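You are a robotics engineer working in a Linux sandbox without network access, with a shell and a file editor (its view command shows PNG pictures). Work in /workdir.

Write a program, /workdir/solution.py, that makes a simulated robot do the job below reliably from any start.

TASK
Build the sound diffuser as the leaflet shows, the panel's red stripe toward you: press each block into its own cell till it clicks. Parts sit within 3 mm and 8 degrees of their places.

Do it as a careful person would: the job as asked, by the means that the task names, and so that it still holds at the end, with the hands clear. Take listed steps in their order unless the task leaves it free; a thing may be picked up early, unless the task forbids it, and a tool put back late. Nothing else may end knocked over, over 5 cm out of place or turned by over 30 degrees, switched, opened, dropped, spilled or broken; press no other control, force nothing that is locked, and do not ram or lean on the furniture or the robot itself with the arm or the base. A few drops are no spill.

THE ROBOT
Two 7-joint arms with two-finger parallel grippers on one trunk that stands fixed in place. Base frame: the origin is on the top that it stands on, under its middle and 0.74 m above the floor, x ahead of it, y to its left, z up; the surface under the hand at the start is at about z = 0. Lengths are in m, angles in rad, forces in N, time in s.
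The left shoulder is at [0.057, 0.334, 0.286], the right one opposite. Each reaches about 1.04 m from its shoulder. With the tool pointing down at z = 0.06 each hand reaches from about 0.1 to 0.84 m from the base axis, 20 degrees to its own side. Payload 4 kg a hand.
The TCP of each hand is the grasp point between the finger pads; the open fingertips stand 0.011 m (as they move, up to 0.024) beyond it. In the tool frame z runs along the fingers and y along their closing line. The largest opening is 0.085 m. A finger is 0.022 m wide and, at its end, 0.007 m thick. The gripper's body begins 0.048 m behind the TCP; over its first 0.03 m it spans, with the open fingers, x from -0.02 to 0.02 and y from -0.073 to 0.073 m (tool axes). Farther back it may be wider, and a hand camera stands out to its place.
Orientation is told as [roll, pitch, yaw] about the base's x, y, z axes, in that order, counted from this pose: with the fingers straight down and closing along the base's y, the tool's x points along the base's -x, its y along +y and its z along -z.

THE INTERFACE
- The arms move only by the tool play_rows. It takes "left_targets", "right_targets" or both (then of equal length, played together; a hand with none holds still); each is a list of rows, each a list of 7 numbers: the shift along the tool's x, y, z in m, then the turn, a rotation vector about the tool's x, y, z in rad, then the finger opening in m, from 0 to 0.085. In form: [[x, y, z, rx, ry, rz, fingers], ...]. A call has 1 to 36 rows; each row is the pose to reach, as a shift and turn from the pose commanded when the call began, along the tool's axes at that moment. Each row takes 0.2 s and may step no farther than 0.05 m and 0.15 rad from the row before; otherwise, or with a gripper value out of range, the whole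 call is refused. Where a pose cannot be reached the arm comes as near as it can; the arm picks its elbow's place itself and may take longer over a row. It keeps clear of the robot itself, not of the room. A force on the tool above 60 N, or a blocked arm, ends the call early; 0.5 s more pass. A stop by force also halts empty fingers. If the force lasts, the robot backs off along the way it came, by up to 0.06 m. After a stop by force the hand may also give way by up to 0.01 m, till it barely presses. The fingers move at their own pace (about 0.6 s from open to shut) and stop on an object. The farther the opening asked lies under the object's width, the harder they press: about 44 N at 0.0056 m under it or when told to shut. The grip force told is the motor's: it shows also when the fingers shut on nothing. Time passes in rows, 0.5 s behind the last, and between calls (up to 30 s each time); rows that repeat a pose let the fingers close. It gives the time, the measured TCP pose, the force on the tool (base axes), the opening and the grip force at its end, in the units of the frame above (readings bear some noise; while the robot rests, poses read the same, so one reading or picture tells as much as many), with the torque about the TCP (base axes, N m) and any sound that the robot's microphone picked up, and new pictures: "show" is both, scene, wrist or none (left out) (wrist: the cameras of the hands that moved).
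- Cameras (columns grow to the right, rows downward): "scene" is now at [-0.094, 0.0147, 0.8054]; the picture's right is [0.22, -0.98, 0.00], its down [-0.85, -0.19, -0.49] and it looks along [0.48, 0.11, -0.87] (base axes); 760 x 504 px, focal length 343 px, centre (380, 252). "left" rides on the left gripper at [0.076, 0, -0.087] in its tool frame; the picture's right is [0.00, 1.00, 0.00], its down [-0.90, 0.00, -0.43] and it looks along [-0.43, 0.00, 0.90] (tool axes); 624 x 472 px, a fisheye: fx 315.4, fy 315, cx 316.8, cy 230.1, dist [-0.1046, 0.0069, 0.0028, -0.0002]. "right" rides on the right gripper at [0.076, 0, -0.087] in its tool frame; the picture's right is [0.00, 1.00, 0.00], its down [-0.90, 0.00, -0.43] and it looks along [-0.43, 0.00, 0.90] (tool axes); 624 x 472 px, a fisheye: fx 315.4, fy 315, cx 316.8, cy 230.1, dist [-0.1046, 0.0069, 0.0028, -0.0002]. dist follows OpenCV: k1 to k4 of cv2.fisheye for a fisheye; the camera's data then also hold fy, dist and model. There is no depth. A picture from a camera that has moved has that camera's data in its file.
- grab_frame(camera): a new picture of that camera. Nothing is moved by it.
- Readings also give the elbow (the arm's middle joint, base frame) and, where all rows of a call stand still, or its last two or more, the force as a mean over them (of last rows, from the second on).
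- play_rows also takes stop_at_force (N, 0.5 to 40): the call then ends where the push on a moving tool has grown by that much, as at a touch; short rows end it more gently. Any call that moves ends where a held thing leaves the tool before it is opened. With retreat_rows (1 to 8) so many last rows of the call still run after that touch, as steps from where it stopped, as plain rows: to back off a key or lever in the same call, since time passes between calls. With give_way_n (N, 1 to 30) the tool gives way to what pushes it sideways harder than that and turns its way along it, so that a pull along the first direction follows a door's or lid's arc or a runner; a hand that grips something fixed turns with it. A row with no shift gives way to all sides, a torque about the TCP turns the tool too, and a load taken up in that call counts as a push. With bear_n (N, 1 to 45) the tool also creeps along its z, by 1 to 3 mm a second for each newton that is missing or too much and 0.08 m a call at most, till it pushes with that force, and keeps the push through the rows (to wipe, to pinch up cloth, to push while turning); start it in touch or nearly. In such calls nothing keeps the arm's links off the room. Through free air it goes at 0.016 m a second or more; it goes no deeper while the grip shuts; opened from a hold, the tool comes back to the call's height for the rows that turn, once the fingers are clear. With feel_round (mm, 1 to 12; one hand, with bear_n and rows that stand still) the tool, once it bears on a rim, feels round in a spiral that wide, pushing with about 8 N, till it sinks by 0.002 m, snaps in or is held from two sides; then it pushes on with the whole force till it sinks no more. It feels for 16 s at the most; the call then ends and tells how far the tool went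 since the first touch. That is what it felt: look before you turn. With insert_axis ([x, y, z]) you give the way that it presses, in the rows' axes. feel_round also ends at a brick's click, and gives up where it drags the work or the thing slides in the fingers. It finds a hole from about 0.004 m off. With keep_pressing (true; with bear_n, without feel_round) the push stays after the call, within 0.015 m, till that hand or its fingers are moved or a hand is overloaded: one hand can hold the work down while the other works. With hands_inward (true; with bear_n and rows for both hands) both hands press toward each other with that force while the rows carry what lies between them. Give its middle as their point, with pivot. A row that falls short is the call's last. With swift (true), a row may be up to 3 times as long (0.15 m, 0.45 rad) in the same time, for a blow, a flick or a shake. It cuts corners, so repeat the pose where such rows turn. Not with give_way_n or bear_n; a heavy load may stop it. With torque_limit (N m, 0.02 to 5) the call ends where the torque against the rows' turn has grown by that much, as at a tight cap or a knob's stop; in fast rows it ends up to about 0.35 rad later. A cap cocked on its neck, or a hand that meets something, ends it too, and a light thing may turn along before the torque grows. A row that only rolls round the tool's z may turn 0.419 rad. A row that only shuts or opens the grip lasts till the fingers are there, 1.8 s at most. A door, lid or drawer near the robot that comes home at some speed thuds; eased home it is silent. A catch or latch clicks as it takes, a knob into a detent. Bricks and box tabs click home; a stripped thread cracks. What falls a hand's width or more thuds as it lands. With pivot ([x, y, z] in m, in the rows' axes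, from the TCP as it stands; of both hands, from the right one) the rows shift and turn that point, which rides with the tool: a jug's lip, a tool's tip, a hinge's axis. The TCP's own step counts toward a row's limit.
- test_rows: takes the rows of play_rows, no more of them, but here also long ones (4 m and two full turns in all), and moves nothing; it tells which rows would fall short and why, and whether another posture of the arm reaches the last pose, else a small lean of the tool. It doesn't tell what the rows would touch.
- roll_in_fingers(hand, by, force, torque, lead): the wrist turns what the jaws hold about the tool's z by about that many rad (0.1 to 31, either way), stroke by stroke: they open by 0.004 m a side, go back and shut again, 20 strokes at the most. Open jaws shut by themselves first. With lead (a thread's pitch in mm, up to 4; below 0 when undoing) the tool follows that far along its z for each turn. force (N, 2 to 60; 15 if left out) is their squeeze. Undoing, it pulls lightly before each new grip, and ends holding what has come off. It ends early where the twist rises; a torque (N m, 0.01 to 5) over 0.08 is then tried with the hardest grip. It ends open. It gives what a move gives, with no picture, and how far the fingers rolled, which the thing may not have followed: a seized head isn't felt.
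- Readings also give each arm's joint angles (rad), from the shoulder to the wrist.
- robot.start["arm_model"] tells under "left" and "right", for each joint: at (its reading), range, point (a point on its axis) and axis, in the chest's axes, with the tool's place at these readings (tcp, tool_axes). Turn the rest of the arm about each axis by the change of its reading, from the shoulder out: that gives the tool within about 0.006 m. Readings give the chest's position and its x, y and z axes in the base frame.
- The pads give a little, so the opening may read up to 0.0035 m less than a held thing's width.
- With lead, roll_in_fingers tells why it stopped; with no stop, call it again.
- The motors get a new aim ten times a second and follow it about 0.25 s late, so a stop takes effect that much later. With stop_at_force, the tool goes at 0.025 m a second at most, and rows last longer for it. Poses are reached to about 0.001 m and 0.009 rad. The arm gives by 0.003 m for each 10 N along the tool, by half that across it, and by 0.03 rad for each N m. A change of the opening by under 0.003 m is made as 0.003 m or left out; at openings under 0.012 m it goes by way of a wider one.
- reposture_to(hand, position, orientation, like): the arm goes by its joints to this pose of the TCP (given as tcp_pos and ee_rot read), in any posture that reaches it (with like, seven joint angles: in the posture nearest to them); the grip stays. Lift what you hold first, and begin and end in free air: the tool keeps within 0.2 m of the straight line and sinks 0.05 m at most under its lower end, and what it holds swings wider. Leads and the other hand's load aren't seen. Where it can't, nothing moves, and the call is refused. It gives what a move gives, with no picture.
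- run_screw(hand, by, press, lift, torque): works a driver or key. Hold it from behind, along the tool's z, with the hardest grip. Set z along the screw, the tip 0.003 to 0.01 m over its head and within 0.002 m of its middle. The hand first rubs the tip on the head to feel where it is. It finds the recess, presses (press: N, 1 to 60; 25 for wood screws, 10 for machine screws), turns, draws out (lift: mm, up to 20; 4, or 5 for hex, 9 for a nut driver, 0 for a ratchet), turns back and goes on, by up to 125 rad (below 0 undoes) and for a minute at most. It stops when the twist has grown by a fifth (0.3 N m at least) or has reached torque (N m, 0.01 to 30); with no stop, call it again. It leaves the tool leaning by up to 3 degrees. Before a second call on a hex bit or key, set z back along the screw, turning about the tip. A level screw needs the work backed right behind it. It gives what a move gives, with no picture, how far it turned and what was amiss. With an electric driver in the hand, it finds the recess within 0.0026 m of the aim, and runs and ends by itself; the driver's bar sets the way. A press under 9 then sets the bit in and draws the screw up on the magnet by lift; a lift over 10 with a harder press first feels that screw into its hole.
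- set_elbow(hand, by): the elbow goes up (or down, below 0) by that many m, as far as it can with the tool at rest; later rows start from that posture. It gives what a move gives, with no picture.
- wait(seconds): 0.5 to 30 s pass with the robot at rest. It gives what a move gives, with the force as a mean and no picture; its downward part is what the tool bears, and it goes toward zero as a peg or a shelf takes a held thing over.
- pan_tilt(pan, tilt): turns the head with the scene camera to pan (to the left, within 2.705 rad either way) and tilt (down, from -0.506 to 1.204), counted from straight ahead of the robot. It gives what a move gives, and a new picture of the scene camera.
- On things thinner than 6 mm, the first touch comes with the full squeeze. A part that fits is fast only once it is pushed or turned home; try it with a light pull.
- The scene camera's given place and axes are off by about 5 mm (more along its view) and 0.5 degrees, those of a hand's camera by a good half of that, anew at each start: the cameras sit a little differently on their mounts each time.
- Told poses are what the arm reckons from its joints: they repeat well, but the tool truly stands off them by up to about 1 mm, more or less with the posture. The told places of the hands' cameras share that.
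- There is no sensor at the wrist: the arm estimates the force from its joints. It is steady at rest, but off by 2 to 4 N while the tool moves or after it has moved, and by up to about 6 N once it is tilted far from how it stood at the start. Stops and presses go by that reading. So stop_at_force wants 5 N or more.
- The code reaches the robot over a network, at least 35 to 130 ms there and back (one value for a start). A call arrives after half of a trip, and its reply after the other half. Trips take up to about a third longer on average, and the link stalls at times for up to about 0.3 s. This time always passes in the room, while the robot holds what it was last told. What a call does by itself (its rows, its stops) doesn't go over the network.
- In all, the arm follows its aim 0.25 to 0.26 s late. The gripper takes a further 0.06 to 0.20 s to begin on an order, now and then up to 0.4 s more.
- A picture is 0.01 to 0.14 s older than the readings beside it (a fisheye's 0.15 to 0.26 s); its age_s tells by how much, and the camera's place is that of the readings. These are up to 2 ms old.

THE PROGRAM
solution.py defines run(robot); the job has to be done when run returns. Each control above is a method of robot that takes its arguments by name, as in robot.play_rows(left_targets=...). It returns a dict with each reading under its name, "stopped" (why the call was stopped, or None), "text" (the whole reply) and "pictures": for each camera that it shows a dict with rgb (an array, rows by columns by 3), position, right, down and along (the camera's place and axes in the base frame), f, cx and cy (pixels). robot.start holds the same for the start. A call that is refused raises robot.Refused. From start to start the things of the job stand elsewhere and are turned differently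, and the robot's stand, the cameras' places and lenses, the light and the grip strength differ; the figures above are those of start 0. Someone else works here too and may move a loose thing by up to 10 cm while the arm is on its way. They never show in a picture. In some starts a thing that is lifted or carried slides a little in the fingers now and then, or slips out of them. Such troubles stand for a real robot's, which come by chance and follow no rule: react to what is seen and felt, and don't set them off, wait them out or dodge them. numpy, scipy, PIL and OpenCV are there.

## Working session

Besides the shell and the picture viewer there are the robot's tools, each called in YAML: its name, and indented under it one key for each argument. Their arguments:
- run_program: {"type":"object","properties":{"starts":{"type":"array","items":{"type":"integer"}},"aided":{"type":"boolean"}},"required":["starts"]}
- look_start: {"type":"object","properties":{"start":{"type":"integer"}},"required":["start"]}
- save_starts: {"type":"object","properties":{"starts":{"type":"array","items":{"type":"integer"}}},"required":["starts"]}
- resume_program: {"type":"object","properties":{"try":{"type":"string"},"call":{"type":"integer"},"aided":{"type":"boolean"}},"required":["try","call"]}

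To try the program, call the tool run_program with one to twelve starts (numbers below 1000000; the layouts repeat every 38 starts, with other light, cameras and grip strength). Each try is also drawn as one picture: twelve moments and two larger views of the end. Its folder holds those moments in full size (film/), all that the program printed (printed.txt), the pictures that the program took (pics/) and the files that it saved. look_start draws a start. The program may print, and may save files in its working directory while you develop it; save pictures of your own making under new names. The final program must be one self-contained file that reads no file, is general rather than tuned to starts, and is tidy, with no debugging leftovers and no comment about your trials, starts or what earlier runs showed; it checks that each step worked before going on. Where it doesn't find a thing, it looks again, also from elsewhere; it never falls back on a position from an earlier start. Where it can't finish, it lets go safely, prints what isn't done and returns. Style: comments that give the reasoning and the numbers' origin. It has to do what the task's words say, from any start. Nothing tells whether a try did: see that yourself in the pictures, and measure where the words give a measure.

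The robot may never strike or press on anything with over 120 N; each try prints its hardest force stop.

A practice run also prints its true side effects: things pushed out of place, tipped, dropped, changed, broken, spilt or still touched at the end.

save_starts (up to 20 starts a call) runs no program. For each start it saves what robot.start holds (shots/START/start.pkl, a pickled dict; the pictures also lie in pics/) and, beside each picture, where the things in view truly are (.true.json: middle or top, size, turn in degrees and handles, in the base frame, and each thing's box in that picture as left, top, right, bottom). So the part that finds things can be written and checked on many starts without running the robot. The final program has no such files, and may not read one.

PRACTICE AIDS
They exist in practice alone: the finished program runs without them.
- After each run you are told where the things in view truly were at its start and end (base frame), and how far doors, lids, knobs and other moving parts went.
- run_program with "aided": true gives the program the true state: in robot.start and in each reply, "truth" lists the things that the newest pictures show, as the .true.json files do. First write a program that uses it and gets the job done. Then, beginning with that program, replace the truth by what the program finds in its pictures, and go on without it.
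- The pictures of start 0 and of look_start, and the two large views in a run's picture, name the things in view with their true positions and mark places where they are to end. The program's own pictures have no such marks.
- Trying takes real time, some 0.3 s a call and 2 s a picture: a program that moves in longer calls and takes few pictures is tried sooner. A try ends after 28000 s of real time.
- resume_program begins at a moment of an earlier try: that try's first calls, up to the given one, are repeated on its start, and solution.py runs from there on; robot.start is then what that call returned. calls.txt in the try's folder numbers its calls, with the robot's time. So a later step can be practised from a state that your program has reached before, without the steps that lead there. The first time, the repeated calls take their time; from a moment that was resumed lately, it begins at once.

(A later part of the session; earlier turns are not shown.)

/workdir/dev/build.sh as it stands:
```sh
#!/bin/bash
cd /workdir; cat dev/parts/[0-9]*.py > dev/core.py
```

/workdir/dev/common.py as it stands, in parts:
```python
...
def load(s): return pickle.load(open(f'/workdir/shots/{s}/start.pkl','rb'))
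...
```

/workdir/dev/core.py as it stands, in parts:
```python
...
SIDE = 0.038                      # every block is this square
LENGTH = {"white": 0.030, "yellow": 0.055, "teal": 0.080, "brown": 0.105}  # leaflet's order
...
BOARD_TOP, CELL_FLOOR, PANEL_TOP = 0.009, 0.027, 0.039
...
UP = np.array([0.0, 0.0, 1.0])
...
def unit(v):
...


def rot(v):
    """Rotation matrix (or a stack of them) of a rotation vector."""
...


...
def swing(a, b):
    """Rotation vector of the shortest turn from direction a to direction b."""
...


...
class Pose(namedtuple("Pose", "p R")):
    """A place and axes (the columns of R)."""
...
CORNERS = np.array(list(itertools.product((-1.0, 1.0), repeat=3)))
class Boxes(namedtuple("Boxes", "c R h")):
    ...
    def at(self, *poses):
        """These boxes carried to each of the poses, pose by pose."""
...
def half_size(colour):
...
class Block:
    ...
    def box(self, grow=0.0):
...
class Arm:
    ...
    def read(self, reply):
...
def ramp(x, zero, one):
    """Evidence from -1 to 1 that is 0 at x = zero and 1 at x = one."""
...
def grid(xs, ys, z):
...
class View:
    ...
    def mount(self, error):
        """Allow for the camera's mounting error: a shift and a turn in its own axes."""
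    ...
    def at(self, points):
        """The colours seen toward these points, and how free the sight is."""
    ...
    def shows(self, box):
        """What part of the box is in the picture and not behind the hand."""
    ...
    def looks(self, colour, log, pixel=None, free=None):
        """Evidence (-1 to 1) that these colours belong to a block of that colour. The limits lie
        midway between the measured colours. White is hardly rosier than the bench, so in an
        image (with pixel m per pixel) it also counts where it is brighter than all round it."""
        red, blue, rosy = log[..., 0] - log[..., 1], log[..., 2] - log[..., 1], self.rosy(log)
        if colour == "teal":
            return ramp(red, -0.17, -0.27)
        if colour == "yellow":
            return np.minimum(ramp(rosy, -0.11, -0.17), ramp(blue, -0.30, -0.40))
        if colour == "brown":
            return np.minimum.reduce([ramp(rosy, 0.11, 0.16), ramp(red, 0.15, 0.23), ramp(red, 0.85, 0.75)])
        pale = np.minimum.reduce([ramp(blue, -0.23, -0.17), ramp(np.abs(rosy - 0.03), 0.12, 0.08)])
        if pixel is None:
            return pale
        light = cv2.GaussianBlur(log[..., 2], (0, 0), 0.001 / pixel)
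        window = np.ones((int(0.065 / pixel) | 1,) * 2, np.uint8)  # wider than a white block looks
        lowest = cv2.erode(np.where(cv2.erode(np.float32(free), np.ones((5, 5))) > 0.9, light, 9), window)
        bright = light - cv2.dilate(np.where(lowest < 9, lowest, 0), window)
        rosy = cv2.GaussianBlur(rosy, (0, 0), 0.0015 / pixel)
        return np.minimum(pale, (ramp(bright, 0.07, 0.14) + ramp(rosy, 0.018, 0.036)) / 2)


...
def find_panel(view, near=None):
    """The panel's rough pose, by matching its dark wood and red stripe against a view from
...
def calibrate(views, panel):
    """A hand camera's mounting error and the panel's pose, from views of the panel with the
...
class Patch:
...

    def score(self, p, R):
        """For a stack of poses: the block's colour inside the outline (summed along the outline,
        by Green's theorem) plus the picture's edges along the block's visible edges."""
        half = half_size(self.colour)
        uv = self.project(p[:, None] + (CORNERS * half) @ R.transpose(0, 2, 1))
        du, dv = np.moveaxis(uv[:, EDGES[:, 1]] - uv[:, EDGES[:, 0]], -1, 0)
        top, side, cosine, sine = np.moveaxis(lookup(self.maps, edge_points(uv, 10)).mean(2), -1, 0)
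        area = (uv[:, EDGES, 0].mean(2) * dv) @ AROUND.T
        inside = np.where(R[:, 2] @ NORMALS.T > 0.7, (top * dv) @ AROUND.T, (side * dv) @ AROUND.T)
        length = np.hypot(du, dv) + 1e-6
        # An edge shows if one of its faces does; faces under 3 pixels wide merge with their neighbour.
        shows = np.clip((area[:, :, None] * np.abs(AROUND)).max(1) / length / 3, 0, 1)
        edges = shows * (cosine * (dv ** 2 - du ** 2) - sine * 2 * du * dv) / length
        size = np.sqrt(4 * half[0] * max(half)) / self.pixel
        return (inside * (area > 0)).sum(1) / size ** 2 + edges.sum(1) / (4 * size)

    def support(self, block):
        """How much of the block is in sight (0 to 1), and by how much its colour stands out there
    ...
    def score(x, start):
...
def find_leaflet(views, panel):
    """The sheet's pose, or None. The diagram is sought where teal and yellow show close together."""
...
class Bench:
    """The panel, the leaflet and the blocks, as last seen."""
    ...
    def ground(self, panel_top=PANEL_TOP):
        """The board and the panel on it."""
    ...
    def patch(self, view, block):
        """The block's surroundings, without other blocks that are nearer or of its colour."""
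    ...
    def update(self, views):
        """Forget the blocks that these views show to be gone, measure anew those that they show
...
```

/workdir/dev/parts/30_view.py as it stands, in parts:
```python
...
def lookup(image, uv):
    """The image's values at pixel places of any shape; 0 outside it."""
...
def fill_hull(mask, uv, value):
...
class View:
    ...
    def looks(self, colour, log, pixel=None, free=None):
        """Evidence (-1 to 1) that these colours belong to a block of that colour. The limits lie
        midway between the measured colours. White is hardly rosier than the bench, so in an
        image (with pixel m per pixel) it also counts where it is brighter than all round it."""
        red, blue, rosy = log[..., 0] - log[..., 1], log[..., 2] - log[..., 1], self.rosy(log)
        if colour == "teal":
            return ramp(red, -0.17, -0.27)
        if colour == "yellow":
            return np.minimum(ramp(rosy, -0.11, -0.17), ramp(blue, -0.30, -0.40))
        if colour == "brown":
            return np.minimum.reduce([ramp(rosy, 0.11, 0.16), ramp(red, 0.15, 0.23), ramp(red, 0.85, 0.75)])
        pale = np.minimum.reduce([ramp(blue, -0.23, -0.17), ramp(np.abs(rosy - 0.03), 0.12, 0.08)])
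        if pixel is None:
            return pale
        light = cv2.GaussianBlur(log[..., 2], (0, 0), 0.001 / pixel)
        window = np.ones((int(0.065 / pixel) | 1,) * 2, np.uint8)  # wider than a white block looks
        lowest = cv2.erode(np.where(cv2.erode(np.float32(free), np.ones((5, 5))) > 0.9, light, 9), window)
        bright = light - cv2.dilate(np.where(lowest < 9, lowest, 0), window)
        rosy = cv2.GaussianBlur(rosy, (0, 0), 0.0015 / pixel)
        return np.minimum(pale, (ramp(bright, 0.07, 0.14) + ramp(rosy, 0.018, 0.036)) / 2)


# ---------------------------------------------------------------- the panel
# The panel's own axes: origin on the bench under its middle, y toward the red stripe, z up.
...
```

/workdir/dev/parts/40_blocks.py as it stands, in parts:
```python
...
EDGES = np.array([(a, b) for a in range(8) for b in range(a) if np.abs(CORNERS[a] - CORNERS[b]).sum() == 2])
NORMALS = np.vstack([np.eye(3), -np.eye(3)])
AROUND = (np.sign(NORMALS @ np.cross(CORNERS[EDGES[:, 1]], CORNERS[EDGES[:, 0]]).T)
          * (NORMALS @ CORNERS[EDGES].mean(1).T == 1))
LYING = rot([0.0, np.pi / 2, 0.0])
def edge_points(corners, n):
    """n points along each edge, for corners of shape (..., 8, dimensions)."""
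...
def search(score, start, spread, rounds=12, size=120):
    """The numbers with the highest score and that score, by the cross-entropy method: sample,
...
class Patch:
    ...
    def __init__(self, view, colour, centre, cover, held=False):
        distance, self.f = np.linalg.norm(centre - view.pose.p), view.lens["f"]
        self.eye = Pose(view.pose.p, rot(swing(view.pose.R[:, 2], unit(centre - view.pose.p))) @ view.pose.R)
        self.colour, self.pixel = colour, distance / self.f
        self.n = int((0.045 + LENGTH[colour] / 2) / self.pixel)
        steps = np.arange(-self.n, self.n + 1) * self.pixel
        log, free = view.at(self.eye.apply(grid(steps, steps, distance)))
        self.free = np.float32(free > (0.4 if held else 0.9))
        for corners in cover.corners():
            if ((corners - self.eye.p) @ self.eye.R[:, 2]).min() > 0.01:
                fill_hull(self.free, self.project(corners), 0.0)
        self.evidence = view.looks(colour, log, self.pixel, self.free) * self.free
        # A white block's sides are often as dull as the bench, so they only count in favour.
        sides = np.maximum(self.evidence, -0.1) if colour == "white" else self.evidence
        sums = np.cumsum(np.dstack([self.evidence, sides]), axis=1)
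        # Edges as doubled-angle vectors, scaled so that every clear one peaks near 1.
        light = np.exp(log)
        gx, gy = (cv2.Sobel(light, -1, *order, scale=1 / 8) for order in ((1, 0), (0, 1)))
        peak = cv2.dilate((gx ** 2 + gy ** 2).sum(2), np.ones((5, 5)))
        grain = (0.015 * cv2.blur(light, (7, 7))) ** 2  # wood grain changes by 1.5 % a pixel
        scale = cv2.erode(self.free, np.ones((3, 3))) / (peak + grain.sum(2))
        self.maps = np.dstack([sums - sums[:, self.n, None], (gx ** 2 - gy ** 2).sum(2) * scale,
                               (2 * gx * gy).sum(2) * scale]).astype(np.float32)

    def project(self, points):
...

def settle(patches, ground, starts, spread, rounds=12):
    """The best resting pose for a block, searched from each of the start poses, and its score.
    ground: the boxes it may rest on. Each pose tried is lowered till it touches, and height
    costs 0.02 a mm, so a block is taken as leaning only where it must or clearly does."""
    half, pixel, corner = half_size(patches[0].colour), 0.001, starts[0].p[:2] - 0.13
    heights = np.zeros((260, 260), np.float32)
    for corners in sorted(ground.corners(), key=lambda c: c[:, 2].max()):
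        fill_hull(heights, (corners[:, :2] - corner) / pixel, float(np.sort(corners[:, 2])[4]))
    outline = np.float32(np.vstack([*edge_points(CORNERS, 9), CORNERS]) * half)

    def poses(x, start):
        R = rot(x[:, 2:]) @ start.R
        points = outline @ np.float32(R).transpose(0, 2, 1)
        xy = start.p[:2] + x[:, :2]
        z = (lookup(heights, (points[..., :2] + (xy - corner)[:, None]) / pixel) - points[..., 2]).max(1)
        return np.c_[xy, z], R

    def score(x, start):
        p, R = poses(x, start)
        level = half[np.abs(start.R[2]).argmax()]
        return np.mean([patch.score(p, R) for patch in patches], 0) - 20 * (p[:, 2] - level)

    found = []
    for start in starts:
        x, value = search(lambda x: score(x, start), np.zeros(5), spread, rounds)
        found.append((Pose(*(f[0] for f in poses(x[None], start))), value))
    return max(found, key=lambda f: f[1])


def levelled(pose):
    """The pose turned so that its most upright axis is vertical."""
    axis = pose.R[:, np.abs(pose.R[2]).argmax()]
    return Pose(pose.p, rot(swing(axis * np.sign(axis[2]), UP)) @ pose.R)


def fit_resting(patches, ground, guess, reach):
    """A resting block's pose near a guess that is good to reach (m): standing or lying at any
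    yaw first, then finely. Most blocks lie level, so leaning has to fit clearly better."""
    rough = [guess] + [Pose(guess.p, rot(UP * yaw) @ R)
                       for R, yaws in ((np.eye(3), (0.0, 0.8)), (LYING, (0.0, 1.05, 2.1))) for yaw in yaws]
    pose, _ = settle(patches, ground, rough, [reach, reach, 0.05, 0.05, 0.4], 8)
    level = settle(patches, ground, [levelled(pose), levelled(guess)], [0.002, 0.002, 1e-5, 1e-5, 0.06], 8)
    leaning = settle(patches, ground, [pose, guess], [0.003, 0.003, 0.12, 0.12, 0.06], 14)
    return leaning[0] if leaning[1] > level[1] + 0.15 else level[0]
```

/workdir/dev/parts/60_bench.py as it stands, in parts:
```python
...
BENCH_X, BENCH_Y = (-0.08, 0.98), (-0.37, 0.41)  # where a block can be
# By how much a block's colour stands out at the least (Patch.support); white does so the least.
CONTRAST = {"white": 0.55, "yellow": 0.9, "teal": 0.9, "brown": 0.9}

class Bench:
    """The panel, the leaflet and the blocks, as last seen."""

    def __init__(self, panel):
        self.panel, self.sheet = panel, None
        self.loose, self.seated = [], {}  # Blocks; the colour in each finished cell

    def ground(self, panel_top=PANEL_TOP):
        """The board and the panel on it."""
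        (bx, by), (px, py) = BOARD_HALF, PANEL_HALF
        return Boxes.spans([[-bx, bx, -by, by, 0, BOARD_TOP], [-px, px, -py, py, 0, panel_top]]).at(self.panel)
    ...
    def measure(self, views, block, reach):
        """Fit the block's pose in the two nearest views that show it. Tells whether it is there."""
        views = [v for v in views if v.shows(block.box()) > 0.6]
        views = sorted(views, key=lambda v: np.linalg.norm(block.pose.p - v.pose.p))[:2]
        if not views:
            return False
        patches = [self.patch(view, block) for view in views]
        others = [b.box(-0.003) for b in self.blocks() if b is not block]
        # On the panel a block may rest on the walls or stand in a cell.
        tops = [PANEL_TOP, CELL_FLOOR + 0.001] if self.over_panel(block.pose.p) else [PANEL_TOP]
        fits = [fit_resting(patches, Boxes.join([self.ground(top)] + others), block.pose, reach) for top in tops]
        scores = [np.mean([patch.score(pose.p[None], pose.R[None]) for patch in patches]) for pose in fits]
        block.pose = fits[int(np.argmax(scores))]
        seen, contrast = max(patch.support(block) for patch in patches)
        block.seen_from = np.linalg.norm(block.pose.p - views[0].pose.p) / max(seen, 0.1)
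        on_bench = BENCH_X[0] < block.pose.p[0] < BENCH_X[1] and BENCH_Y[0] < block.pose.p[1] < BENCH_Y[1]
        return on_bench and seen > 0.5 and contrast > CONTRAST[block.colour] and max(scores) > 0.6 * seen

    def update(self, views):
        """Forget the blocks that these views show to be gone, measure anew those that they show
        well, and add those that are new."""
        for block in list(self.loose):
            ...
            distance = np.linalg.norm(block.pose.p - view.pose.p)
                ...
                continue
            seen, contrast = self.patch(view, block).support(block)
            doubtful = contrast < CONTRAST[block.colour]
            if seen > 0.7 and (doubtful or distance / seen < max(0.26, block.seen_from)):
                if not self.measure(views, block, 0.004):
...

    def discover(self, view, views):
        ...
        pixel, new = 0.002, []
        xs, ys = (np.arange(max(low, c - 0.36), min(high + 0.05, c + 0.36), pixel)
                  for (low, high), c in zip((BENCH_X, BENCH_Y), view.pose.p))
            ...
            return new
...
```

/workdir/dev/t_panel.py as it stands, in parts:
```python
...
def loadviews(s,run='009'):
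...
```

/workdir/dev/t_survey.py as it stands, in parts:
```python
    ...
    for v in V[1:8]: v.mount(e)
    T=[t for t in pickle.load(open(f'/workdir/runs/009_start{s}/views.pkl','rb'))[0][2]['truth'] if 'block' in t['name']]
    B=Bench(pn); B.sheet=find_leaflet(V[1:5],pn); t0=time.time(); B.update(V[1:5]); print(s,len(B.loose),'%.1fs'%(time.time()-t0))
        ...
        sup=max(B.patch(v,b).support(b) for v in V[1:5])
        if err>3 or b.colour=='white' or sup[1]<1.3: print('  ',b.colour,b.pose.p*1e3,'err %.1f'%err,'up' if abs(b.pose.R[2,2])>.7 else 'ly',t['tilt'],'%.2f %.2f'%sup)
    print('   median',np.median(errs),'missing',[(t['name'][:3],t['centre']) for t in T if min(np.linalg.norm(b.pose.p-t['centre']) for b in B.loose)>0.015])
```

View /workdir/dev/v.jpg

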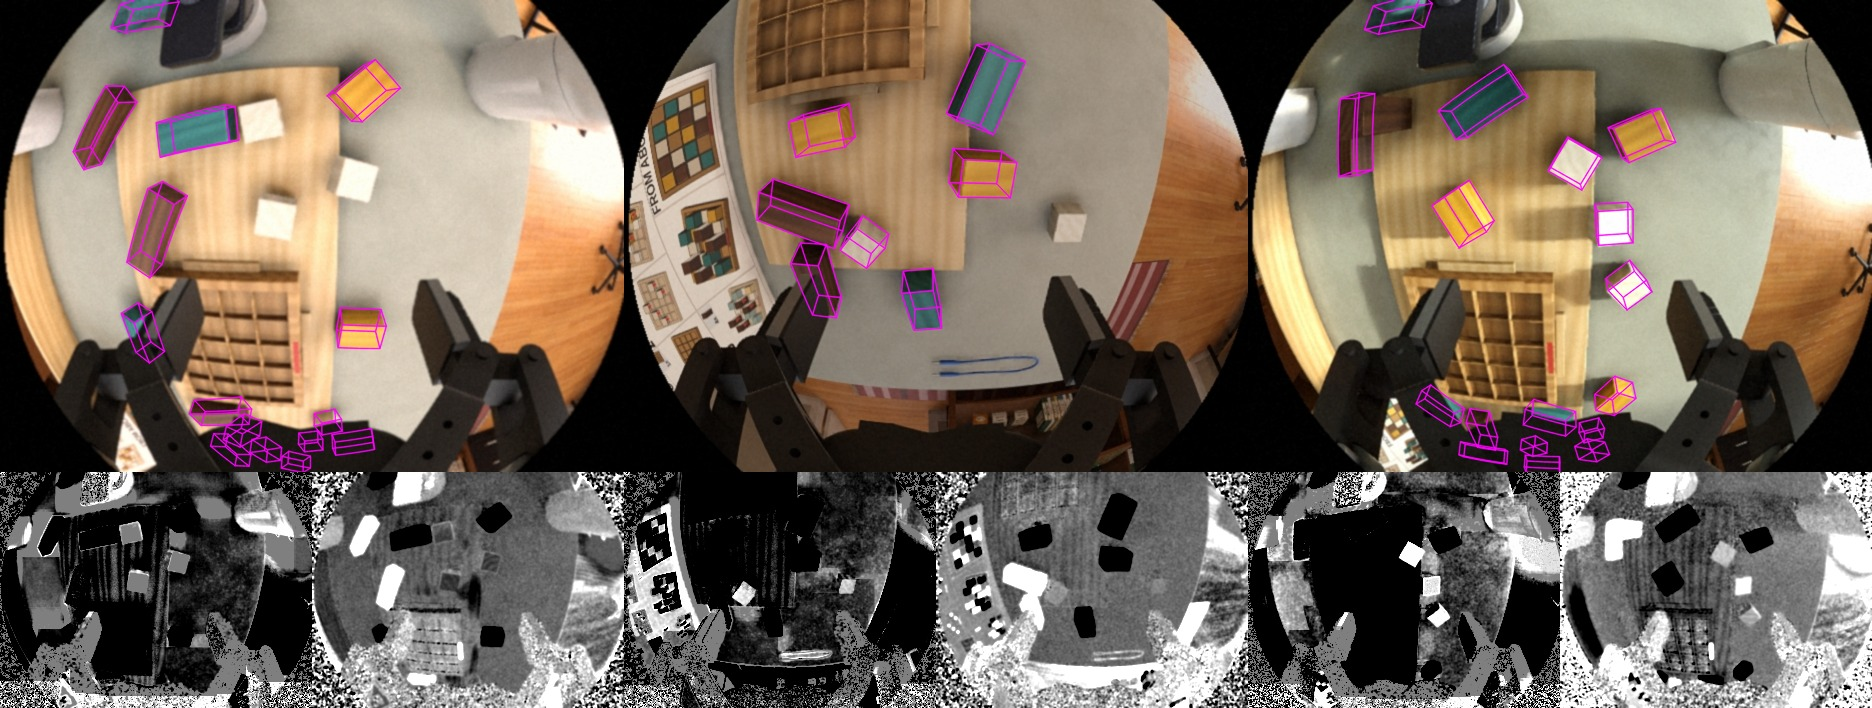

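```bash
cd /workdir/dev; python3 - <<'E'
p='parts/30_view.py'; s=open(p).read()
s=s.replace("return np.minimum(pale, (ramp(bright, 0.07, 0.14) + ramp(rosy, 0.018, 0.036)) / 2)","return np.minimum(pale, ramp(bright + 2 * np.clip(rosy, 0, 0.045), 0.125, 0.185))")
open(p,'w').write(s)
p='parts/40_blocks.py'; s=open(p).read()
s=s.replace("def score(self, p, R):","def score(self, p, R, colour_weight=1.0):").replace("return (inside * (area > 0))","return colour_weight * (inside * (area > 0))")
open(p,'w').write(s)
E
./build.sh; cat > t_s3.py <<'E'
from t_survey import *
import core
orig=Bench.measure
for s in (3,6,7,10,30,31):
    V=loadviews(s); p=find_panel(V[0]); e,pn,miss=calibrate(V[5:8],p)
    for v in V[1:8]: v.mount(e)
    T=[t for t in pickle.load(open(f'/workdir/runs/009_start{s}/views.pkl','rb'))[0][2]['truth'] if 'block' in t['name']]
    def m(self,views,block,reach):
        r=orig(self,views,block,reach)
        vs=[v for v in views if v.shows(block.box())>0.6]
        if vs and reach>0.01:
            v=min(vs,key=lambda v:np.linalg.norm(block.pose.p-v.pose.p)); P=self.patch(v,block)
            err=min(np.linalg.norm(block.pose.p-t['centre']) for t in T if block.colour in t['name'])*1e3
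            if block.colour=='white' or not r: print('  ',block.colour[:3],int(r),block.pose.p*1e3,'err %.0f'%err,'%.2f %.2f'%P.support(block),'edge %.2f'%P.score(block.pose.p[None],block.pose.R[None],0)[0])
        return r
    Bench.measure=m
    B=Bench(pn); B.sheet=find_leaflet(V[1:5],pn); t0=time.time(); B.update(V[1:5]); print(s,len(B.loose),'%.1fs'%(time.time()-t0))
E
python3 t_s3.py
```

```text
   whi 0 [ 86.7 405.3  19. ] err 279 0.01 0.12 edge -0.00
   whi 1 [129.9 153.7  20.2] err 98 1.00 0.88 edge 0.62
   whi 1 [156.7   7.3  24. ] err 2 1.00 1.84 edge 0.88
   whi 1 [156.  61.  24.] err 2 1.00 1.90 edge 0.85
   whi 1 [261.  188.9  15. ] err 2 1.00 1.93 edge 0.95
   whi 0 [43.8 32.5 15. ] err 115 0.02 -0.18 edge 0.10
   whi 1 [222.5 144.5  28. ] err 59 0.98 0.93 edge 0.12
   whi 0 [36.7 14.2 15. ] err 120 0.00 0.98 edge 0.00
   bro 0 [395.9 455.3  19. ] err 538 1.00 0.67 edge 0.31
   whi 1 [576.    3.8  24. ] err 2 1.00 1.95 edge 1.03
   whi 0 [341.  361.4  24.2] err 192 0.99 0.67 edge 0.01
   whi 0 [348.1 479.9  19. ] err 306 1.00 0.01 edge 0.16
   whi 0 [188.9 370.   15. ] err 197 1.00 0.19 edge 0.03
   whi 0 [ 507.3 -169.6   19. ] err 185 1.00 0.82 edge 0.27
   bro 0 [824.6 422.5  19. ] err 548 1.00 0.38 edge 0.29
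   bro 0 [816.1 413.4  22.8] err 536 1.00 0.35 edge 0.16
   bro 0 [544.8 455.2  19. ] err 570 1.00 0.67 edge 0.15
   whi 1 [593.8 281.3  15. ] err 2 1.00 1.59 edge 0.84
   whi 0 [ 507.2 -169.5   19. ] err 184 1.00 0.83 edge 0.26
   whi 0 [590.3 352.4  19. ] err 74 1.00 1.06 edge 0.18
   whi 0 [576.6 352.2  19. ] err 75 1.00 0.87 edge 0.22
   whi 0 [ 507.4 -169.6   19. ] err 184 1.00 0.83 edge 0.27
   whi 0 [517.4 383.5  19. ] err 129 1.00 0.08 edge 0.12
   whi 0 [ 575.6 -169.3   19. ] err 171 0.00 0.75 edge 0.16
   whi 0 [476.  382.2  19. ] err 156 1.00 0.81 edge 0.23
   whi 0 [ 761.5 -171.2   19. ] err 255 0.11 0.81 edge 0.14
3 18 11.7s
   whi 1 [  20.4 -129.1   15. ] err 185 1.00 0.61 edge 0.28
   whi 1 [242.1 -18.   24. ] err 2 0.86 1.79 edge 0.56
   whi 1 [ 130.1 -246.3   19. ] err 253 0.99 1.03 edge 0.28
   whi 1 [97.1 39.5 24. ] err 2 0.98 1.92 edge 0.79
   whi 1 [283.6 271.5  15. ] err 2 1.00 1.60 edge 0.96
   whi 1 [ 34.4 220.2  19. ] err 190 1.00 -0.04 edge 0.10
   whi 0 [ 82.6 433.4  15. ] err 257 0.00 0.55 edge 0.00
   whi 0 [163.4 307.1  15. ] err 124 1.00 0.23 edge 0.06
   bro 0 [408.1 419.1  52.5] err 568 1.00 0.76 edge 0.28
   whi 0 [339.3 292.1  19. ] err 61 1.00 0.48 edge 0.15
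   whi 0 [399.9 352.8  15. ] err 143 1.00 0.79 edge 0.24
   whi 1 [680.7 108.9  24. ] err 3 1.00 1.77 edge 0.52
   whi 0 [247.5 357.7  19. ] err 93 1.00 0.62 edge 0.05
   whi 0 [ 440.4 -328.    19. ] err 369 0.59 -0.00 edge 0.05
   bro 0 [555.6 453.5  19. ] err 553 1.00 0.74 edge 0.37
   bro 0 [805.6 398.   27.2] err 510 1.00 0.32 edge 0.06
   bro 0 [819.8 405.   20.9] err 521 1.00 0.40 edge 0.20
   bro 0 [555.5 453.6  19. ] err 553 1.00 0.74 edge 0.37
   whi 1 [782.  -36.2  19. ] err 5 1.00 1.52 edge 0.39
   whi 0 [792.1   4.7  19. ] err 42 0.93 0.63 edge 0.15
   whi 0 [498.6 346.   19. ] err 229 1.00 0.03 edge 0.13
   whi 0 [519.1 349.9  19. ] err 250 1.00 0.67 edge 0.20
   whi 0 [ 715.8 -171.    19. ] err 150 0.00 0.81 edge 0.15
   whi 0 [791.9   4.4  19. ] err 42 0.91 0.66 edge 0.15
   whi 0 [ 701.  -170.9   19. ] err 156 0.00 0.75 edge 0.14
   whi 0 [ 715.6 -174.8   15. ] err 153 0.04 1.81 edge 0.16
6 20 12.3s
   bro 0 [ 103.8 -101.2   61.5] err 2 0.46 1.77 edge 0.35
   bro 0 [222.3 419.3  52.5] err 532 1.00 0.49 edge 0.29
   bro 0 [221.9 419.3  52.5] err 532 1.00 0.49 edge 0.30
   bro 0 [222.1 419.8  52.5] err 533 1.00 0.50 edge 0.29
   bro 0 [221.9 419.2  52.5] err 532 1.00 0.49 edge 0.30
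   whi 1 [   9.  -133.4   15. ] err 291 1.00 0.90 edge 0.21
   whi 0 [184.5 315.9  15. ] err 178 1.00 0.13 edge -0.01
   whi 1 [171.7 108.2  24. ] err 0 1.00 1.57 edge 0.91
   whi 1 [319.4 175.   15. ] err 1 1.00 1.72 edge 0.94
   whi 1 [239.9 151.8  15. ] err 7 0.77 0.92 edge 0.28
   whi 0 [186.2 147.3  19. ] err 42 0.99 0.73 edge 0.25
   whi 0 [ 284.4 -214.    24.1] err 341 0.99 -0.14 edge 0.02
   whi 0 [ 430.2 -243.8   19. ] err 394 1.00 -0.00 edge 0.10
   bro 0 [403.7 420.6  52.5] err 545 1.00 0.83 edge 0.34
   whi 1 [644.1 145.5  20.3] err 1 1.00 1.87 edge 1.01
   whi 1 [587.3 148.2  15. ] err 56 1.00 1.71 edge 0.50
   whi 0 [287.4 144.3  28. ] err 45 0.98 0.37 edge 0.32
   whi 0 [353.2 328.9  15. ] err 159 1.00 0.22 edge -0.01
   whi 0 [309.9 467.9  19. ] err 294 0.96 -0.10 edge 0.01
   whi 0 [ 275.3 -172.8   15. ] err 299 1.00 0.86 edge 0.19
   whi 0 [245.6 359.6  19. ] err 200 1.00 0.66 edge 0.06
   whi 0 [236.4 362.1  19. ] err 205 1.00 0.64 edge 0.02
   bro 0 [828.5 421.8  19. ] err 514 1.00 0.31 edge 0.28
   bro 0 [818.  410.9  28.5] err 500 1.00 0.26 edge 0.32
   bro 0 [558.4 475.5  52.5] err 547 0.79 0.63 edge 0.14
   whi 1 [712.3  32.8  24. ] err 1 1.00 1.93 edge 0.85
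   whi 1 [796.1 -13.3  15. ] err 96 1.00 1.55 edge 0.32
   whi 0 [ 708.5 -169.8   19. ] err 202 0.48 0.13 edge 0.12
   whi 0 [ 674.5 -170.2   19. ] err 206 0.39 0.36 edge 0.07
   whi 0 [ 670.4 -169.8   19. ] err 206 0.39 0.38 edge 0.07
   whi 0 [ 502.2 -170.5   19. ] err 292 1.00 0.51 edge 0.35
   whi 0 [ 813.9 -225.3   15. ] err 277 0.00 0.47 edge 0.14
   whi 0 [ 737.  -182.6   19. ] err 216 0.14 0.37 edge 0.18
   whi 0 [ 699.6 -170.    19. ] err 202 0.44 0.11 edge 0.10
   whi 0 [ 668.2 -170.1   19. ] err 207 0.36 0.41 edge 0.07
   whi 0 [ 667.3 -169.6   19. ] err 207 0.38 0.54 edge 0.09
   whi 1 [ 727.8 -170.6   19. ] err 203 0.49 0.17 edge 0.08
   whi 0 [765.1  63.1  28. ] err 62 1.00 1.22 edge 0.34
   whi 0 [761.7  56.8  28.1] err 56 1.00 0.70 edge 0.10
7 20 14.6s
   bro 0 [156.8 415.5  52.5] err 555 1.00 0.57 edge 0.26
   whi 1 [  15.1 -103.    24.2] err 211 0.98 1.32 edge 0.29
   whi 1 [133.1  71.8  24. ] err 1 1.00 1.74 edge 0.87
   whi 1 [159.5 251.2  15. ] err 3 1.00 1.64 edge 0.85
   whi 1 [368.8 150.2  20.6] err 1 1.00 1.65 edge 0.86
   whi 0 [332.6 109.4  28. ] err 55 1.00 0.61 edge 0.33
   whi 1 [165.5 199.2  19. ] err 54 0.96 0.94 edge 0.12
   whi 0 [ 245.9 -100.5   24. ] err 207 1.00 0.07 edge 0.17
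   whi 0 [ 243.9 -105.5   28. ] err 210 1.00 0.22 edge 0.10
   bro 0 [244.1 499.8  46.4] err 645 1.00 -0.15 edge -0.10
   bro 0 [233.5 514.   34.4] err 657 1.00 -0.04 edge -0.03
   whi 0 [ 479.1 -169.3   19. ] err 282 0.29 -0.68 edge 0.22
   whi 0 [ 439.7 -168.8   19. ] err 311 0.57 -0.25 edge 0.15
   whi 1 [506.6 236.   15. ] err 2 1.00 1.80 edge 0.83
   whi 0 [ 479.5 -169.3   19. ] err 281 0.27 -0.65 edge 0.22
   whi 0 [ 423.6 -168.2   19. ] err 323 0.82 0.44 edge 0.13
   bro 0 [832.6 420.   19. ] err 548 1.00 0.31 edge 0.26
   bro 0 [820.7 417.   22. ] err 541 1.00 0.24 edge 0.26
   bro 0 [459.  519.5  33.6] err 654 1.00 -0.14 edge -0.05
   whi 0 [ 477.2 -169.5   19. ] err 283 0.27 -0.79 edge 0.22
   whi 1 [683.5  26.1  24. ] err 2 1.00 1.82 edge 0.73
   whi 0 [ 473.4 -169.3   19. ] err 286 0.27 -0.67 edge 0.21
   whi 0 [ 608.4 -169.6   19. ] err 209 0.34 -0.64 edge 0.25
   whi 0 [ 576.3 -170.3   19. ] err 223 0.30 -0.97 edge 0.28
   whi 0 [ 569.9 -170.2   19. ] err 226 0.29 -0.97 edge 0.28
   whi 0 [ 599.3 -169.9   19. ] err 213 0.32 -0.79 edge 0.30
   whi 0 [ 786.6 -101.6   19. ] err 165 0.71 0.08 edge 0.25
   whi 0 [ 817.4 -185.2   19. ] err 251 0.05 -0.06 edge 0.01
   whi 0 [661.4 -11.9  28. ] err 43 1.00 0.44 edge 0.07
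10 19 11.9s
   whi 1 [  15.  -127.1   19. ] err 213 1.00 1.62 edge 0.10
   whi 1 [231.9  63.2  24. ] err 1 1.00 1.75 edge 0.91
   whi 1 [131.1  51.6  24. ] err 1 1.00 1.94 edge 0.85
   whi 1 [192.2 142.   20.4] err 2 1.00 1.88 edge 1.02
   whi 0 [ 86.  395.9  15. ] err 274 0.01 0.19 edge -0.01
   whi 0 [150.7 145.6  19. ] err 40 0.92 -0.01 edge 0.21
   whi 0 [ 65.3 -25.6  28.1] err 101 0.12 0.00 edge 0.04
   whi 1 [193.5 353.4  15. ] err 211 1.00 0.00 edge 0.13
   bro 0 [389.  417.6  52.5] err 524 1.00 0.80 edge 0.36
   whi 1 [606.4 123.9  24. ] err 1 1.00 1.46 edge 0.86
   whi 0 [378.2 322.   19. ] err 259 1.00 0.02 edge 0.00
   whi 1 [ 476.6 -171.8   19. ] err 323 0.97 -0.06 edge 0.20
   whi 0 [296.4 494.   19. ] err 366 1.00 0.00 edge 0.07
   whi 0 [392.3 377.7  19. ] err 309 1.00 0.04 edge 0.15
   bro 0 [829.7 419.   19. ] err 544 1.00 0.36 edge 0.29
   bro 0 [824.6 399.   21.9] err 524 1.00 0.41 edge 0.09
   bro 0 [537.4 452.   19. ] err 523 1.00 0.81 edge 0.25
   bro 0 [425.5 453.9  52.5] err 547 1.00 -0.11 edge 0.15
   bro 0 [537.7 451.7  19. ] err 522 1.00 0.83 edge 0.24
   bro 0 [531.7 451.   19. ] err 522 1.00 0.90 edge 0.14
   bro 0 [829.1 418.9  19. ] err 543 1.00 0.36 edge 0.28
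   whi 0 [482.4 404.2  24.1] err 306 0.97 0.05 edge 0.23
   whi 1 [685.8  91.8  24. ] err 2 1.00 1.67 edge 0.83
   whi 0 [ 740.7 -194.4   15. ] err 291 0.00 0.22 edge 0.18
   whi 0 [ 528.2 -176.4   15. ] err 310 0.17 -0.00 edge 0.23
   whi 0 [ 678.9 -170.5   19. ] err 262 0.00 0.43 edge 0.13
   bro 0 [840.3 371.6  49.6] err 507 1.00 0.82 edge 0.38
   bro 0 [770.7 465.7  52.5] err 565 0.77 -0.01 edge 0.05
   bro 0 [800.3 461.1  52.5] err 571 0.99 -0.00 edge 0.03
   bro 0 [934.4 372.1  49.1] err 560 1.00 0.40 edge 0.36
   bro 0 [942.8 371.4  49.9] err 565 1.00 0.49 edge 0.46
   whi 0 [ 784.7 -194.6   15. ] err 303 0.00 0.67 edge 0.17
   whi 0 [ 672.8 -170.6   19. ] err 262 0.00 0.34 edge 0.11
   whi 0 [ 687.3 -190.1   19. ] err 281 0.00 0.53 edge 0.18
   whi 0 [ 743.7 -194.5   15. ] err 292 0.00 0.28 edge 0.18
30 19 12.3s
   tea 0 [ -41.9 -109.4   19. ] err 300 0.50 1.72 edge 0.22
   tea 0 [ -48.7 -111.    19. ] err 307 0.46 1.81 edge 0.17
   whi 0 [ 93.  158.6  15. ] err 62 1.00 0.68 edge 0.31
   whi 1 [  16.4 -128.4   15. ] err 168 1.00 1.51 edge 0.12
   whi 1 [105.1  14.3  24. ] err 2 1.00 1.95 edge 0.93
   whi 1 [ 56.5 209.7  15. ] err 1 1.00 1.18 edge 0.78
   whi 1 [298.5 126.8  24. ] err 1 1.00 1.92 edge 0.71
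   whi 0 [ 87.1 406.2  19. ] err 200 0.01 0.12 edge 0.04
   whi 0 [ 179.6 -133.5   28. ] err 164 1.00 0.81 edge 0.18
   whi 0 [187.  146.5  28. ] err 114 1.00 1.27 edge 0.32
   whi 0 [ 472.9 -172.9   15. ] err 306 0.38 0.03 edge 0.27
   whi 0 [ 583.2 -169.4   19. ] err 225 0.00 0.56 edge 0.12
   whi 1 [690.9 244.3  19. ] err 10 1.00 1.52 edge 0.49
   whi 0 [341.1 419.4  19. ] err 296 1.00 0.17 edge 0.09
   whi 0 [ 438.1 -168.1   19. ] err 325 0.68 0.55 edge 0.10
   whi 0 [ 487.9 -172.9   15. ] err 295 0.22 -0.43 edge 0.29
   bro 0 [805.8 399.3  36.1] err 479 1.00 0.13 edge 0.27
   bro 0 [827.4 420.7  19. ] err 506 1.00 0.27 edge 0.16
   bro 0 [546.8 454.6  19. ] err 531 1.00 0.64 edge 0.21
   bro 0 [833.8 400.3  21.3] err 488 1.00 0.37 edge 0.16
   bro 0 [888.9 375.4  19. ] err 487 1.00 0.53 edge 0.33
   bro 0 [832.6 420.4  19. ] err 507 1.00 0.32 edge 0.23
   whi 0 [485.9 405.8  24.4] err 260 0.89 -0.18 edge 0.26
   whi 1 [716.3  13.   24. ] err 1 1.00 1.80 edge 0.72
   whi 1 [ 787.7 -136.2   19. ] err 164 0.79 0.59 edge 0.07
   whi 0 [ 421.1 -168.    19. ] err 318 1.00 0.57 edge 0.12
   whi 0 [ 659.5 -173.3   15. ] err 194 0.10 1.15 edge 0.24
   whi 1 [ 452.2 -168.3   19. ] err 320 0.56 -0.15 edge 0.16
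   whi 1 [792.7   7.8  15. ] err 76 1.00 1.00 edge 0.23
   whi 0 [ 494.8 -172.9   15. ] err 289 0.20 -0.18 edge 0.30
   whi 0 [ 826.7 -189.4   15. ] err 229 0.00 0.43 edge -0.00
   whi 0 [ 729.8 -172.5   15. ] err 185 0.07 1.59 edge 0.20
   whi 0 [ 659.8 -173.2   15. ] err 194 0.10 1.14 edge 0.24
   whi 0 [ 686.1 -198.6   15. ] err 213 0.00 0.29 edge 0.17
31 20 12.4s
```

```bash
cd /workdir/dev; cat > t_s4.py <<'E'
from t_survey import *
np.set_printoptions(precision=2)
for s in (3,6,7,10,30,31):
    V=loadviews(s); r=[]
    for v in V[1:4]:
        xs=np.arange(0.1,0.75,0.005); a,fa=v.at(grid(xs,np.array([0.108,0.113,0.118]),0.009)); b,fb=v.at(grid(xs,np.array([0.14,0.145,0.15]),0.0))
        m=(fa>.9)&(fb>.9); r.append(np.median((a-b)[m],0))
    print(s,*r)
E
python3 t_s4.py
```

```text
3 [ 0.24  0.1  -0.11] [ 0.32  0.12 -0.11] [ 0.36  0.13 -0.13]
6 [ 0.33  0.16 -0.03] [ 0.33  0.15 -0.07] [ 0.3   0.13 -0.11]
7 [0.35 0.21 0.01] [ 0.24  0.11 -0.07] [ 0.22  0.13 -0.04]
10 [0.21 0.14 0.01] [ 0.2   0.11 -0.05] [ 0.22  0.1  -0.09]
30 [ 0.18  0.12 -0.01] [ 0.26  0.11 -0.04] [ 0.26  0.11 -0.07]
31 [ 0.2   0.09 -0.04] [ 0.21  0.08 -0.06] [ 0.27  0.09 -0.06]
```

```bash
cd /workdir/dev; python3 - <<'E'
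p='parts/30_view.py'; s=open(p).read()
a=s.index('        pale = np.minimum.reduce'); b=s.index('# ---------------------------------------------------------------- the panel')
s=s[:a]+'''        plain = np.minimum.reduce([ramp(np.abs(rosy - 0.03), 0.12, 0.08), ramp(red, -0.17, -0.10), ramp(red, 0.28, 0.22)])
        pale = np.minimum(plain, ramp(blue, -0.23, -0.17))
        if pixel is None:
            return pale
        # In this mix of green and blue, bench and board are equally bright and white is 0.18 brighter.
        light = cv2.GaussianBlur(log[..., 1] + 2 * log[..., 2], (0, 0), 0.001 / pixel) / 3
        known = cv2.erode(np.uint8((free > 0.9) & (plain > 0)), np.ones((5, 5))) > 0
        window = np.ones((int(0.065 / pixel) | 1,) * 2, np.uint8)  # wider than a white block looks
        lowest = cv2.erode(np.where(known, light, 9), window)
        bright = light - cv2.dilate(np.where(lowest < 9, lowest, 0), window)
        rosy = cv2.GaussianBlur(rosy, (0, 0), 0.0015 / pixel)
        return np.minimum(pale, ramp(bright + 2 * np.clip(rosy, 0, 0.045), 0.125, 0.185))


'''+s[b:]
open(p,'w').write(s)
p='parts/40_blocks.py'; s=open(p).read()
a=s.index('    def score(self'); b=s.index('def settle(')
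s=s[:a]+'''    def terms(self, p, R):
        """For a stack of poses: each face's area in the picture (below 0 if it faces away) and the
        colour evidence on it (summed along its edges, by Green's theorem); each edge's length
        and how well the picture has an edge along it."""
        uv = self.project(p[:, None] + (CORNERS * half_size(self.colour)) @ R.transpose(0, 2, 1))
        du, dv = np.moveaxis(uv[:, EDGES[:, 1]] - uv[:, EDGES[:, 0]], -1, 0)
        top, side, cosine, sine = np.moveaxis(lookup(self.maps, edge_points(uv, 10)).mean(2), -1, 0)
        area = (uv[:, EDGES, 0].mean(2) * dv) @ AROUND.T
        inside = np.where(R[:, 2] @ NORMALS.T > 0.7, (top * dv) @ AROUND.T, (side * dv) @ AROUND.T)
        length = np.hypot(du, dv) + 1e-6
        return area, inside, length, (cosine * (dv ** 2 - du ** 2) - sine * 2 * du * dv) / length ** 2

    def score(self, p, R):
        """About 1 for the colour on the visible faces plus about 1 for their edges."""
        area, inside, length, edge = self.terms(p, R)
        # An edge shows if one of its faces does; faces under 3 pixels wide merge with their neighbour.
        shows = np.clip((area[:, :, None] * np.abs(AROUND)).max(1) / length / 3, 0, 1)
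        size = np.sqrt(SIDE * max(SIDE, LENGTH[self.colour])) / self.pixel
        trust = 0.5 if self.colour == "white" else 1.0  # sunlit bench can look white too
        return trust * (inside * (area > 0)).sum(1) / size ** 2 + (shows * length * edge).sum(1) / (4 * size)

    def support(self, block):
        """How much of the block is in sight (0 to 1), and how surely it is there (about 1 or more
        if so): its colour has to stand out against a 6 mm band round it. Of a white block only
        the upper face counts, and edges have to run all round that face or the whole block."""
        corners, white = block.box().corners()[0], self.colour == "white"
        inside, band = np.zeros_like(self.free), np.zeros_like(self.free)
        fill_hull(inside, self.project(corners[np.argsort(corners[:, 2])[4 * white:]]), 1.0)
        fill_hull(band, self.project(block.box(0.006).corners()), 1.0)
        fill_hull(band, self.project(block.box(0.001).corners()), 0.0)
        mean = lambda mask: (mask * self.evidence).sum() / ((mask * self.free).sum() + 1)
        seen, sure = (inside * self.free).sum() / (inside.sum() + 1), mean(inside) - mean(band)
        if white:
            area, _, _, edge = (f[0] for f in self.terms(block.pose.p[None], block.pose.R[None]))
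            rounds = AROUND[(NORMALS @ block.pose.R[2]).argmax()] != 0, (area > 0) @ AROUND != 0
            closed = max(np.sort(edge[r])[:r.sum() // 2].mean() for r in rounds)
            self.dbg=(sure,closed)
            sure = min(sure / 0.6, closed / 0.3)
        return seen, sure


'''+s[b:]
s=s.replace("grain = (0.015 * cv2.blur(light, (7, 7))) ** 2  # wood grain changes by 1.5 % a pixel","grain = (0.02 * cv2.blur(light, (7, 7))) ** 2  # wood grain changes by up to 2 % a pixel")
open(p,'w').write(s)
p='parts/60_bench.py'; s=open(p).read()
a=s.index("# By how much a block's colour"); b=s.index('\n\nclass Bench')
s=s[:a]+s[b:]
s=s.replace("seen, contrast = max(","seen, sure = max(").replace("seen > 0.5 and contrast > CONTRAST[block.colour] and max","seen > 0.4 and sure > 1 and max").replace("0.6 * seen","0.5 * seen")
s=s.replace("seen, contrast = self.patch","seen, sure = self.patch").replace("            doubtful = contrast < CONTRAST[block.colour]\n","").replace("(doubtful or","(sure < 1 or")
s=s.replace("min(high + 0.05, c + 0.36)","min(high, c + 0.36)")
open(p,'w').write(s)
E
./build.sh; cat > t_s3.py <<'E'
from t_survey import *
orig=Bench.measure
for s in (3,6,7,10,30,31):
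    V=loadviews(s); p=find_panel(V[0]); e,pn,miss=calibrate(V[5:8],p)
    for v in V[1:8]: v.mount(e)
    T=[t for t in pickle.load(open(f'/workdir/runs/009_start{s}/views.pkl','rb'))[0][2]['truth'] if 'block' in t['name']]
    tr,fa=[],[]
    def m(self,views,block,reach):
        r=orig(self,views,block,reach)
        vs=[v for v in views if v.shows(block.box())>0.6]
        if vs and reach>0.01 and block.colour=='white':
            v=min(vs,key=lambda v:np.linalg.norm(block.pose.p-v.pose.p)); P=self.patch(v,block); sup=P.support(block)
            err=min(np.linalg.norm(block.pose.p-t['centre']) for t in T if block.colour in t['name'])*1e3
            (tr if err<15 else fa).append((round(float(P.dbg[1]),2),round(float(P.dbg[0]),1),round(err)))
        return r
    Bench.measure=m
    B=Bench(pn); B.sheet=find_leaflet(V[1:5],pn); t0=time.time(); B.update(V[1:5]); print(s,len(B.loose),'%.1fs'%(time.time()-t0),'true',tr,'false',len(fa),sorted(fa)[-3:])
    print('   missing',[(t['name'][:3],t['centre']) for t in T if min(np.linalg.norm(b.pose.p-t['centre']) for b in B.loose)>0.005],'extra',[(b.colour[:3],b.pose.p*1e3) for b in B.loose if min(np.linalg.norm(b.pose.p-t['centre']) for t in T)>0.015])
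E
python3 t_s3.py
```

```text
3 17 8.1s true [(0.73, 1.9, 2), (0.61, 1.9, 2), (0.62, 1.9, 2), (0.64, 2.0, 2), (0.71, 1.6, 2)] false 7 [(-0.01, 0.6, 198), (-0.0, 0.2, 57), (0.0, 0.8, 114)]
   missing [] extra [('bro', array([753.4, -71.9,  28. ]))]
6 18 10.7s true [(0.12, 1.8, 2), (0.62, 1.9, 2), (0.69, 1.6, 2), (0.17, 1.8, 3), (0.41, 1.7, 4)] false 14 [(0.03, 1.0, 143), (0.06, 0.8, 143), (0.1, 1.1, 232)]
   missing [] extra [('tea', array([ -39.8, -112.8,   19. ])), ('bro', array([ 738.3, -100.4,   61.5]))]
7 17 10.7s true [(0.71, 1.7, 0), (0.66, 1.8, 1), (0.01, 1.0, 7), (0.68, 1.9, 1), (0.01, 0.9, 4), (0.01, 0.9, 7), (0.35, 1.9, 1)] false 17 [(0.06, 1.7, 55), (0.09, 0.9, 290), (0.09, 0.9, 292)]
   missing [('whi', [0.239, 0.147, 0.02]), ('bro', [0.116, -0.169, 0.024])] extra [('tea', array([ -42.9, -113.1,   19. ])), ('bro', array([782.3, -89.4,  25.3]))]
10 18 9.4s true [(0.75, 1.8, 1), (0.72, 1.6, 3), (0.7, 1.7, 1), (0.69, 1.8, 2), (0.43, 1.8, 2)] false 14 [(-0.03, 1.0, 208), (-0.01, -0.2, 50), (0.0, 1.2, 203)]
   missing [] extra [('tea', array([ -40.7, -111.1,   19. ])), ('bro', array([ 736.3, -100.2,   61.5]))]
30 18 7.0s true [(0.67, 1.7, 1), (0.58, 1.9, 1), (0.73, 1.9, 2), (0.66, 1.5, 1), (0.66, 1.7, 2)] false 3 [(-0.08, 0.1, 318), (-0.08, 0.1, 318), (0.0, 0.8, 209)]
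   missing [] extra [('tea', array([ -41.3, -110.6,   19. ])), ('bro', array([761.9, -84.5,  28. ]))]
31 18 7.8s true [(0.66, 2.0, 2), (0.68, 1.2, 1), (0.5, 1.9, 1), (0.64, 1.6, 1), (0.56, 1.8, 1)] false 8 [(-0.0, 0.8, 77), (0.01, 0.8, 77), (0.01, 1.5, 160)]
   missing [] extra [('tea', array([ -42.3, -110.3,   19. ])), ('bro', array([779.9, -62.4,  26. ]))]
```

```bash
cd /workdir/dev; python3 - <<'E'
p='parts/40_blocks.py'; s=open(p).read()
a=s.index('def settle(')
s=s[:a]+'''def levelled(pose):
    """The pose turned so that its most upright axis is vertical."""
    axis = pose.R[:, np.abs(pose.R[2]).argmax()]
    return Pose(pose.p, rot(swing(axis * np.sign(axis[2]), UP)) @ pose.R)


def fit_resting(patches, ground, guess, reach):
    """The pose of a block that rests on the ground boxes, near a guess that is good to reach (m).
    Each pose tried is lowered till it touches, and height costs 0.02 a mm, so a block is taken
    as leaning only where it must or clearly does."""
    half, pixel, corner = half_size(patches[0].colour), 0.001, guess.p[:2] - 0.13
    heights = np.zeros((260, 260), np.float32)
    for corners in sorted(ground.corners(), key=lambda c: c[:, 2].max()):
        fill_hull(heights, (corners[:, :2] - corner) / pixel, float(np.sort(corners[:, 2])[4]))
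    height = lambda xy: lookup(heights, (xy - corner) / pixel)
    outline = np.float32(np.vstack([*edge_points(CORNERS, 9), CORNERS]) * half)

    def poses(x, start):
        R, xy = rot(x[:, 2:]) @ start.R, start.p[:2] + x[:, :2]
        points = outline @ np.float32(R).transpose(0, 2, 1)
        return np.c_[xy, (height(points[..., :2] + xy[:, None]) - points[..., 2]).max(1)], R

    def score(x, start):
        p, R = poses(x, start)
        return np.mean([patch.score(p, R) for patch in patches], 0) - 20 * (p[:, 2] - half[np.abs(start.R[2]).argmax()])

    def settle(starts, shift, tilt, turn, rounds):
        """Each start's best pose nearby, with its score; the best first."""
        found = []
        for start in starts:
            x, value = search(lambda x: score(x, start), np.zeros(5), [shift, shift, tilt, tilt, turn], rounds)
            found.append((Pose(*(f[0] for f in poses(x[None], start))), value))
        return sorted(found, key=lambda f: -f[1])

    postures = ((np.eye(3), (0.0, 0.8)), (LYING, (0.0, 1.05, 2.1)))
    rough = settle([Pose(guess.p, rot(UP * yaw) @ R) for R, yaws in postures for yaw in yaws], reach, 0.05, 0.4, 8)
    standing, lying = (next((pose for pose, _ in rough if (abs(pose.R[2, 2]) > 0.7) == up), guess) for up in (True, False))
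    level, level_score = settle([levelled(pose) for pose in (standing, lying, guess)], 0.002, 1e-5, 0.06, 8)[0]
    # Across the board's edge a block leans downhill, by 0.1 to 0.4 rad.
    steps = np.linspace(-0.04, 0.04, 21)
    around = grid(steps, steps, 0.0).reshape(-1, 3)
    downhill = unit(-np.minimum(height(level.p[:2] + around[:, :2]), BOARD_TOP) @ around * 1e3).round(1)
    tipped = [Pose(pose.p, rot(0.25 * np.cross(UP, downhill)) @ levelled(pose).R) for pose in (standing, lying)]
    leaning, leaning_score = settle([rough[0][0], guess] + tipped, 0.003, 0.1, 0.08, 12)[0]
    return settle([leaning], 0.001, 0.03, 0.02, 8)[0][0] if leaning_score > level_score + 0.12 else level


'''
s=s.replace('''            closed = max(np.sort(edge[r])[:r.sum() // 2].mean() for r in rounds)
''','''            edge[lookup(self.free, edge_points(self.project(corners), 5)).mean(1) < 0.7] = 0.35  # hidden: unknown
            closed = max(np.sort(edge[r])[:r.sum() // 2].mean() for r in rounds)
''').replace("closed / 0.3)","closed / 0.22)")
open(p,'w').write(s)
E
./build.sh; python3 t_s3.py
```

```text
3 17 8.8s true [(0.73, 1.9, 2), (0.61, 1.9, 2), (0.62, 1.9, 2), (0.64, 2.0, 2), (0.71, 1.6, 2)] false 7 [(-0.0, 0.2, 57), (0.16, 0.4, 44), (0.35, 0.8, 114)]
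   missing [] extra [('bro', array([753.4, -71.9,  28. ]))]
6 18 11.7s true [(0.29, 1.8, 2), (0.62, 1.9, 2), (0.69, 1.6, 2), (0.17, 1.8, 3), (0.6, 1.7, 3)] false 14 [(0.03, 1.0, 143), (0.06, 0.8, 143), (0.1, 1.1, 232)]
   missing [] extra [('tea', array([ -39.8, -112.8,   19. ])), ('bro', array([ 738.5, -100.5,   61.5]))]
7 18 13.4s true [(0.71, 1.7, 0), (0.66, 1.8, 1), (0.17, 0.9, 7), (0.66, 1.9, 1), (0.35, 1.9, 1)] false 18 [(0.33, 0.6, 209), (0.34, 0.4, 207), (0.34, 0.5, 210)]
   missing [('whi', [0.239, 0.147, 0.02]), ('bro', [0.116, -0.169, 0.024])] extra [('tea', array([ -42.9, -113.2,   19. ])), ('bro', array([782.3, -89.4,  25.3]))]
10 18 13.1s true [(0.75, 1.8, 1), (0.72, 1.6, 3), (0.71, 1.7, 1), (0.69, 1.8, 2), (0.43, 1.8, 2)] false 14 [(0.32, -1.0, 282), (0.33, 1.2, 203), (0.34, -0.8, 275)]
   missing [] extra [('tea', array([ -40.7, -111.1,   19. ])), ('bro', array([ 736.3, -100.1,   61.5]))]
30 18 7.9s true [(0.67, 1.7, 1), (0.58, 1.9, 1), (0.71, 1.9, 2), (0.66, 1.5, 1), (0.66, 1.7, 2)] false 3 [(-0.1, 0.2, 318), (-0.09, 0.2, 318), (0.0, 0.8, 209)]
   missing [] extra [('tea', array([ -41.3, -110.6,   19. ])), ('bro', array([761.9, -84.5,  28. ]))]
31 18 9.4s true [(0.66, 2.0, 2), (0.68, 1.2, 1), (0.5, 1.9, 1), (0.64, 1.6, 1), (0.56, 1.8, 1)] false 8 [(0.35, -0.1, 285), (0.35, 0.4, 179), (0.35, 0.7, 225)]
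   missing [] extra [('tea', array([ -42.3, -110.3,   19. ])), ('bro', array([780.1, -62.5,  25.9]))]
```

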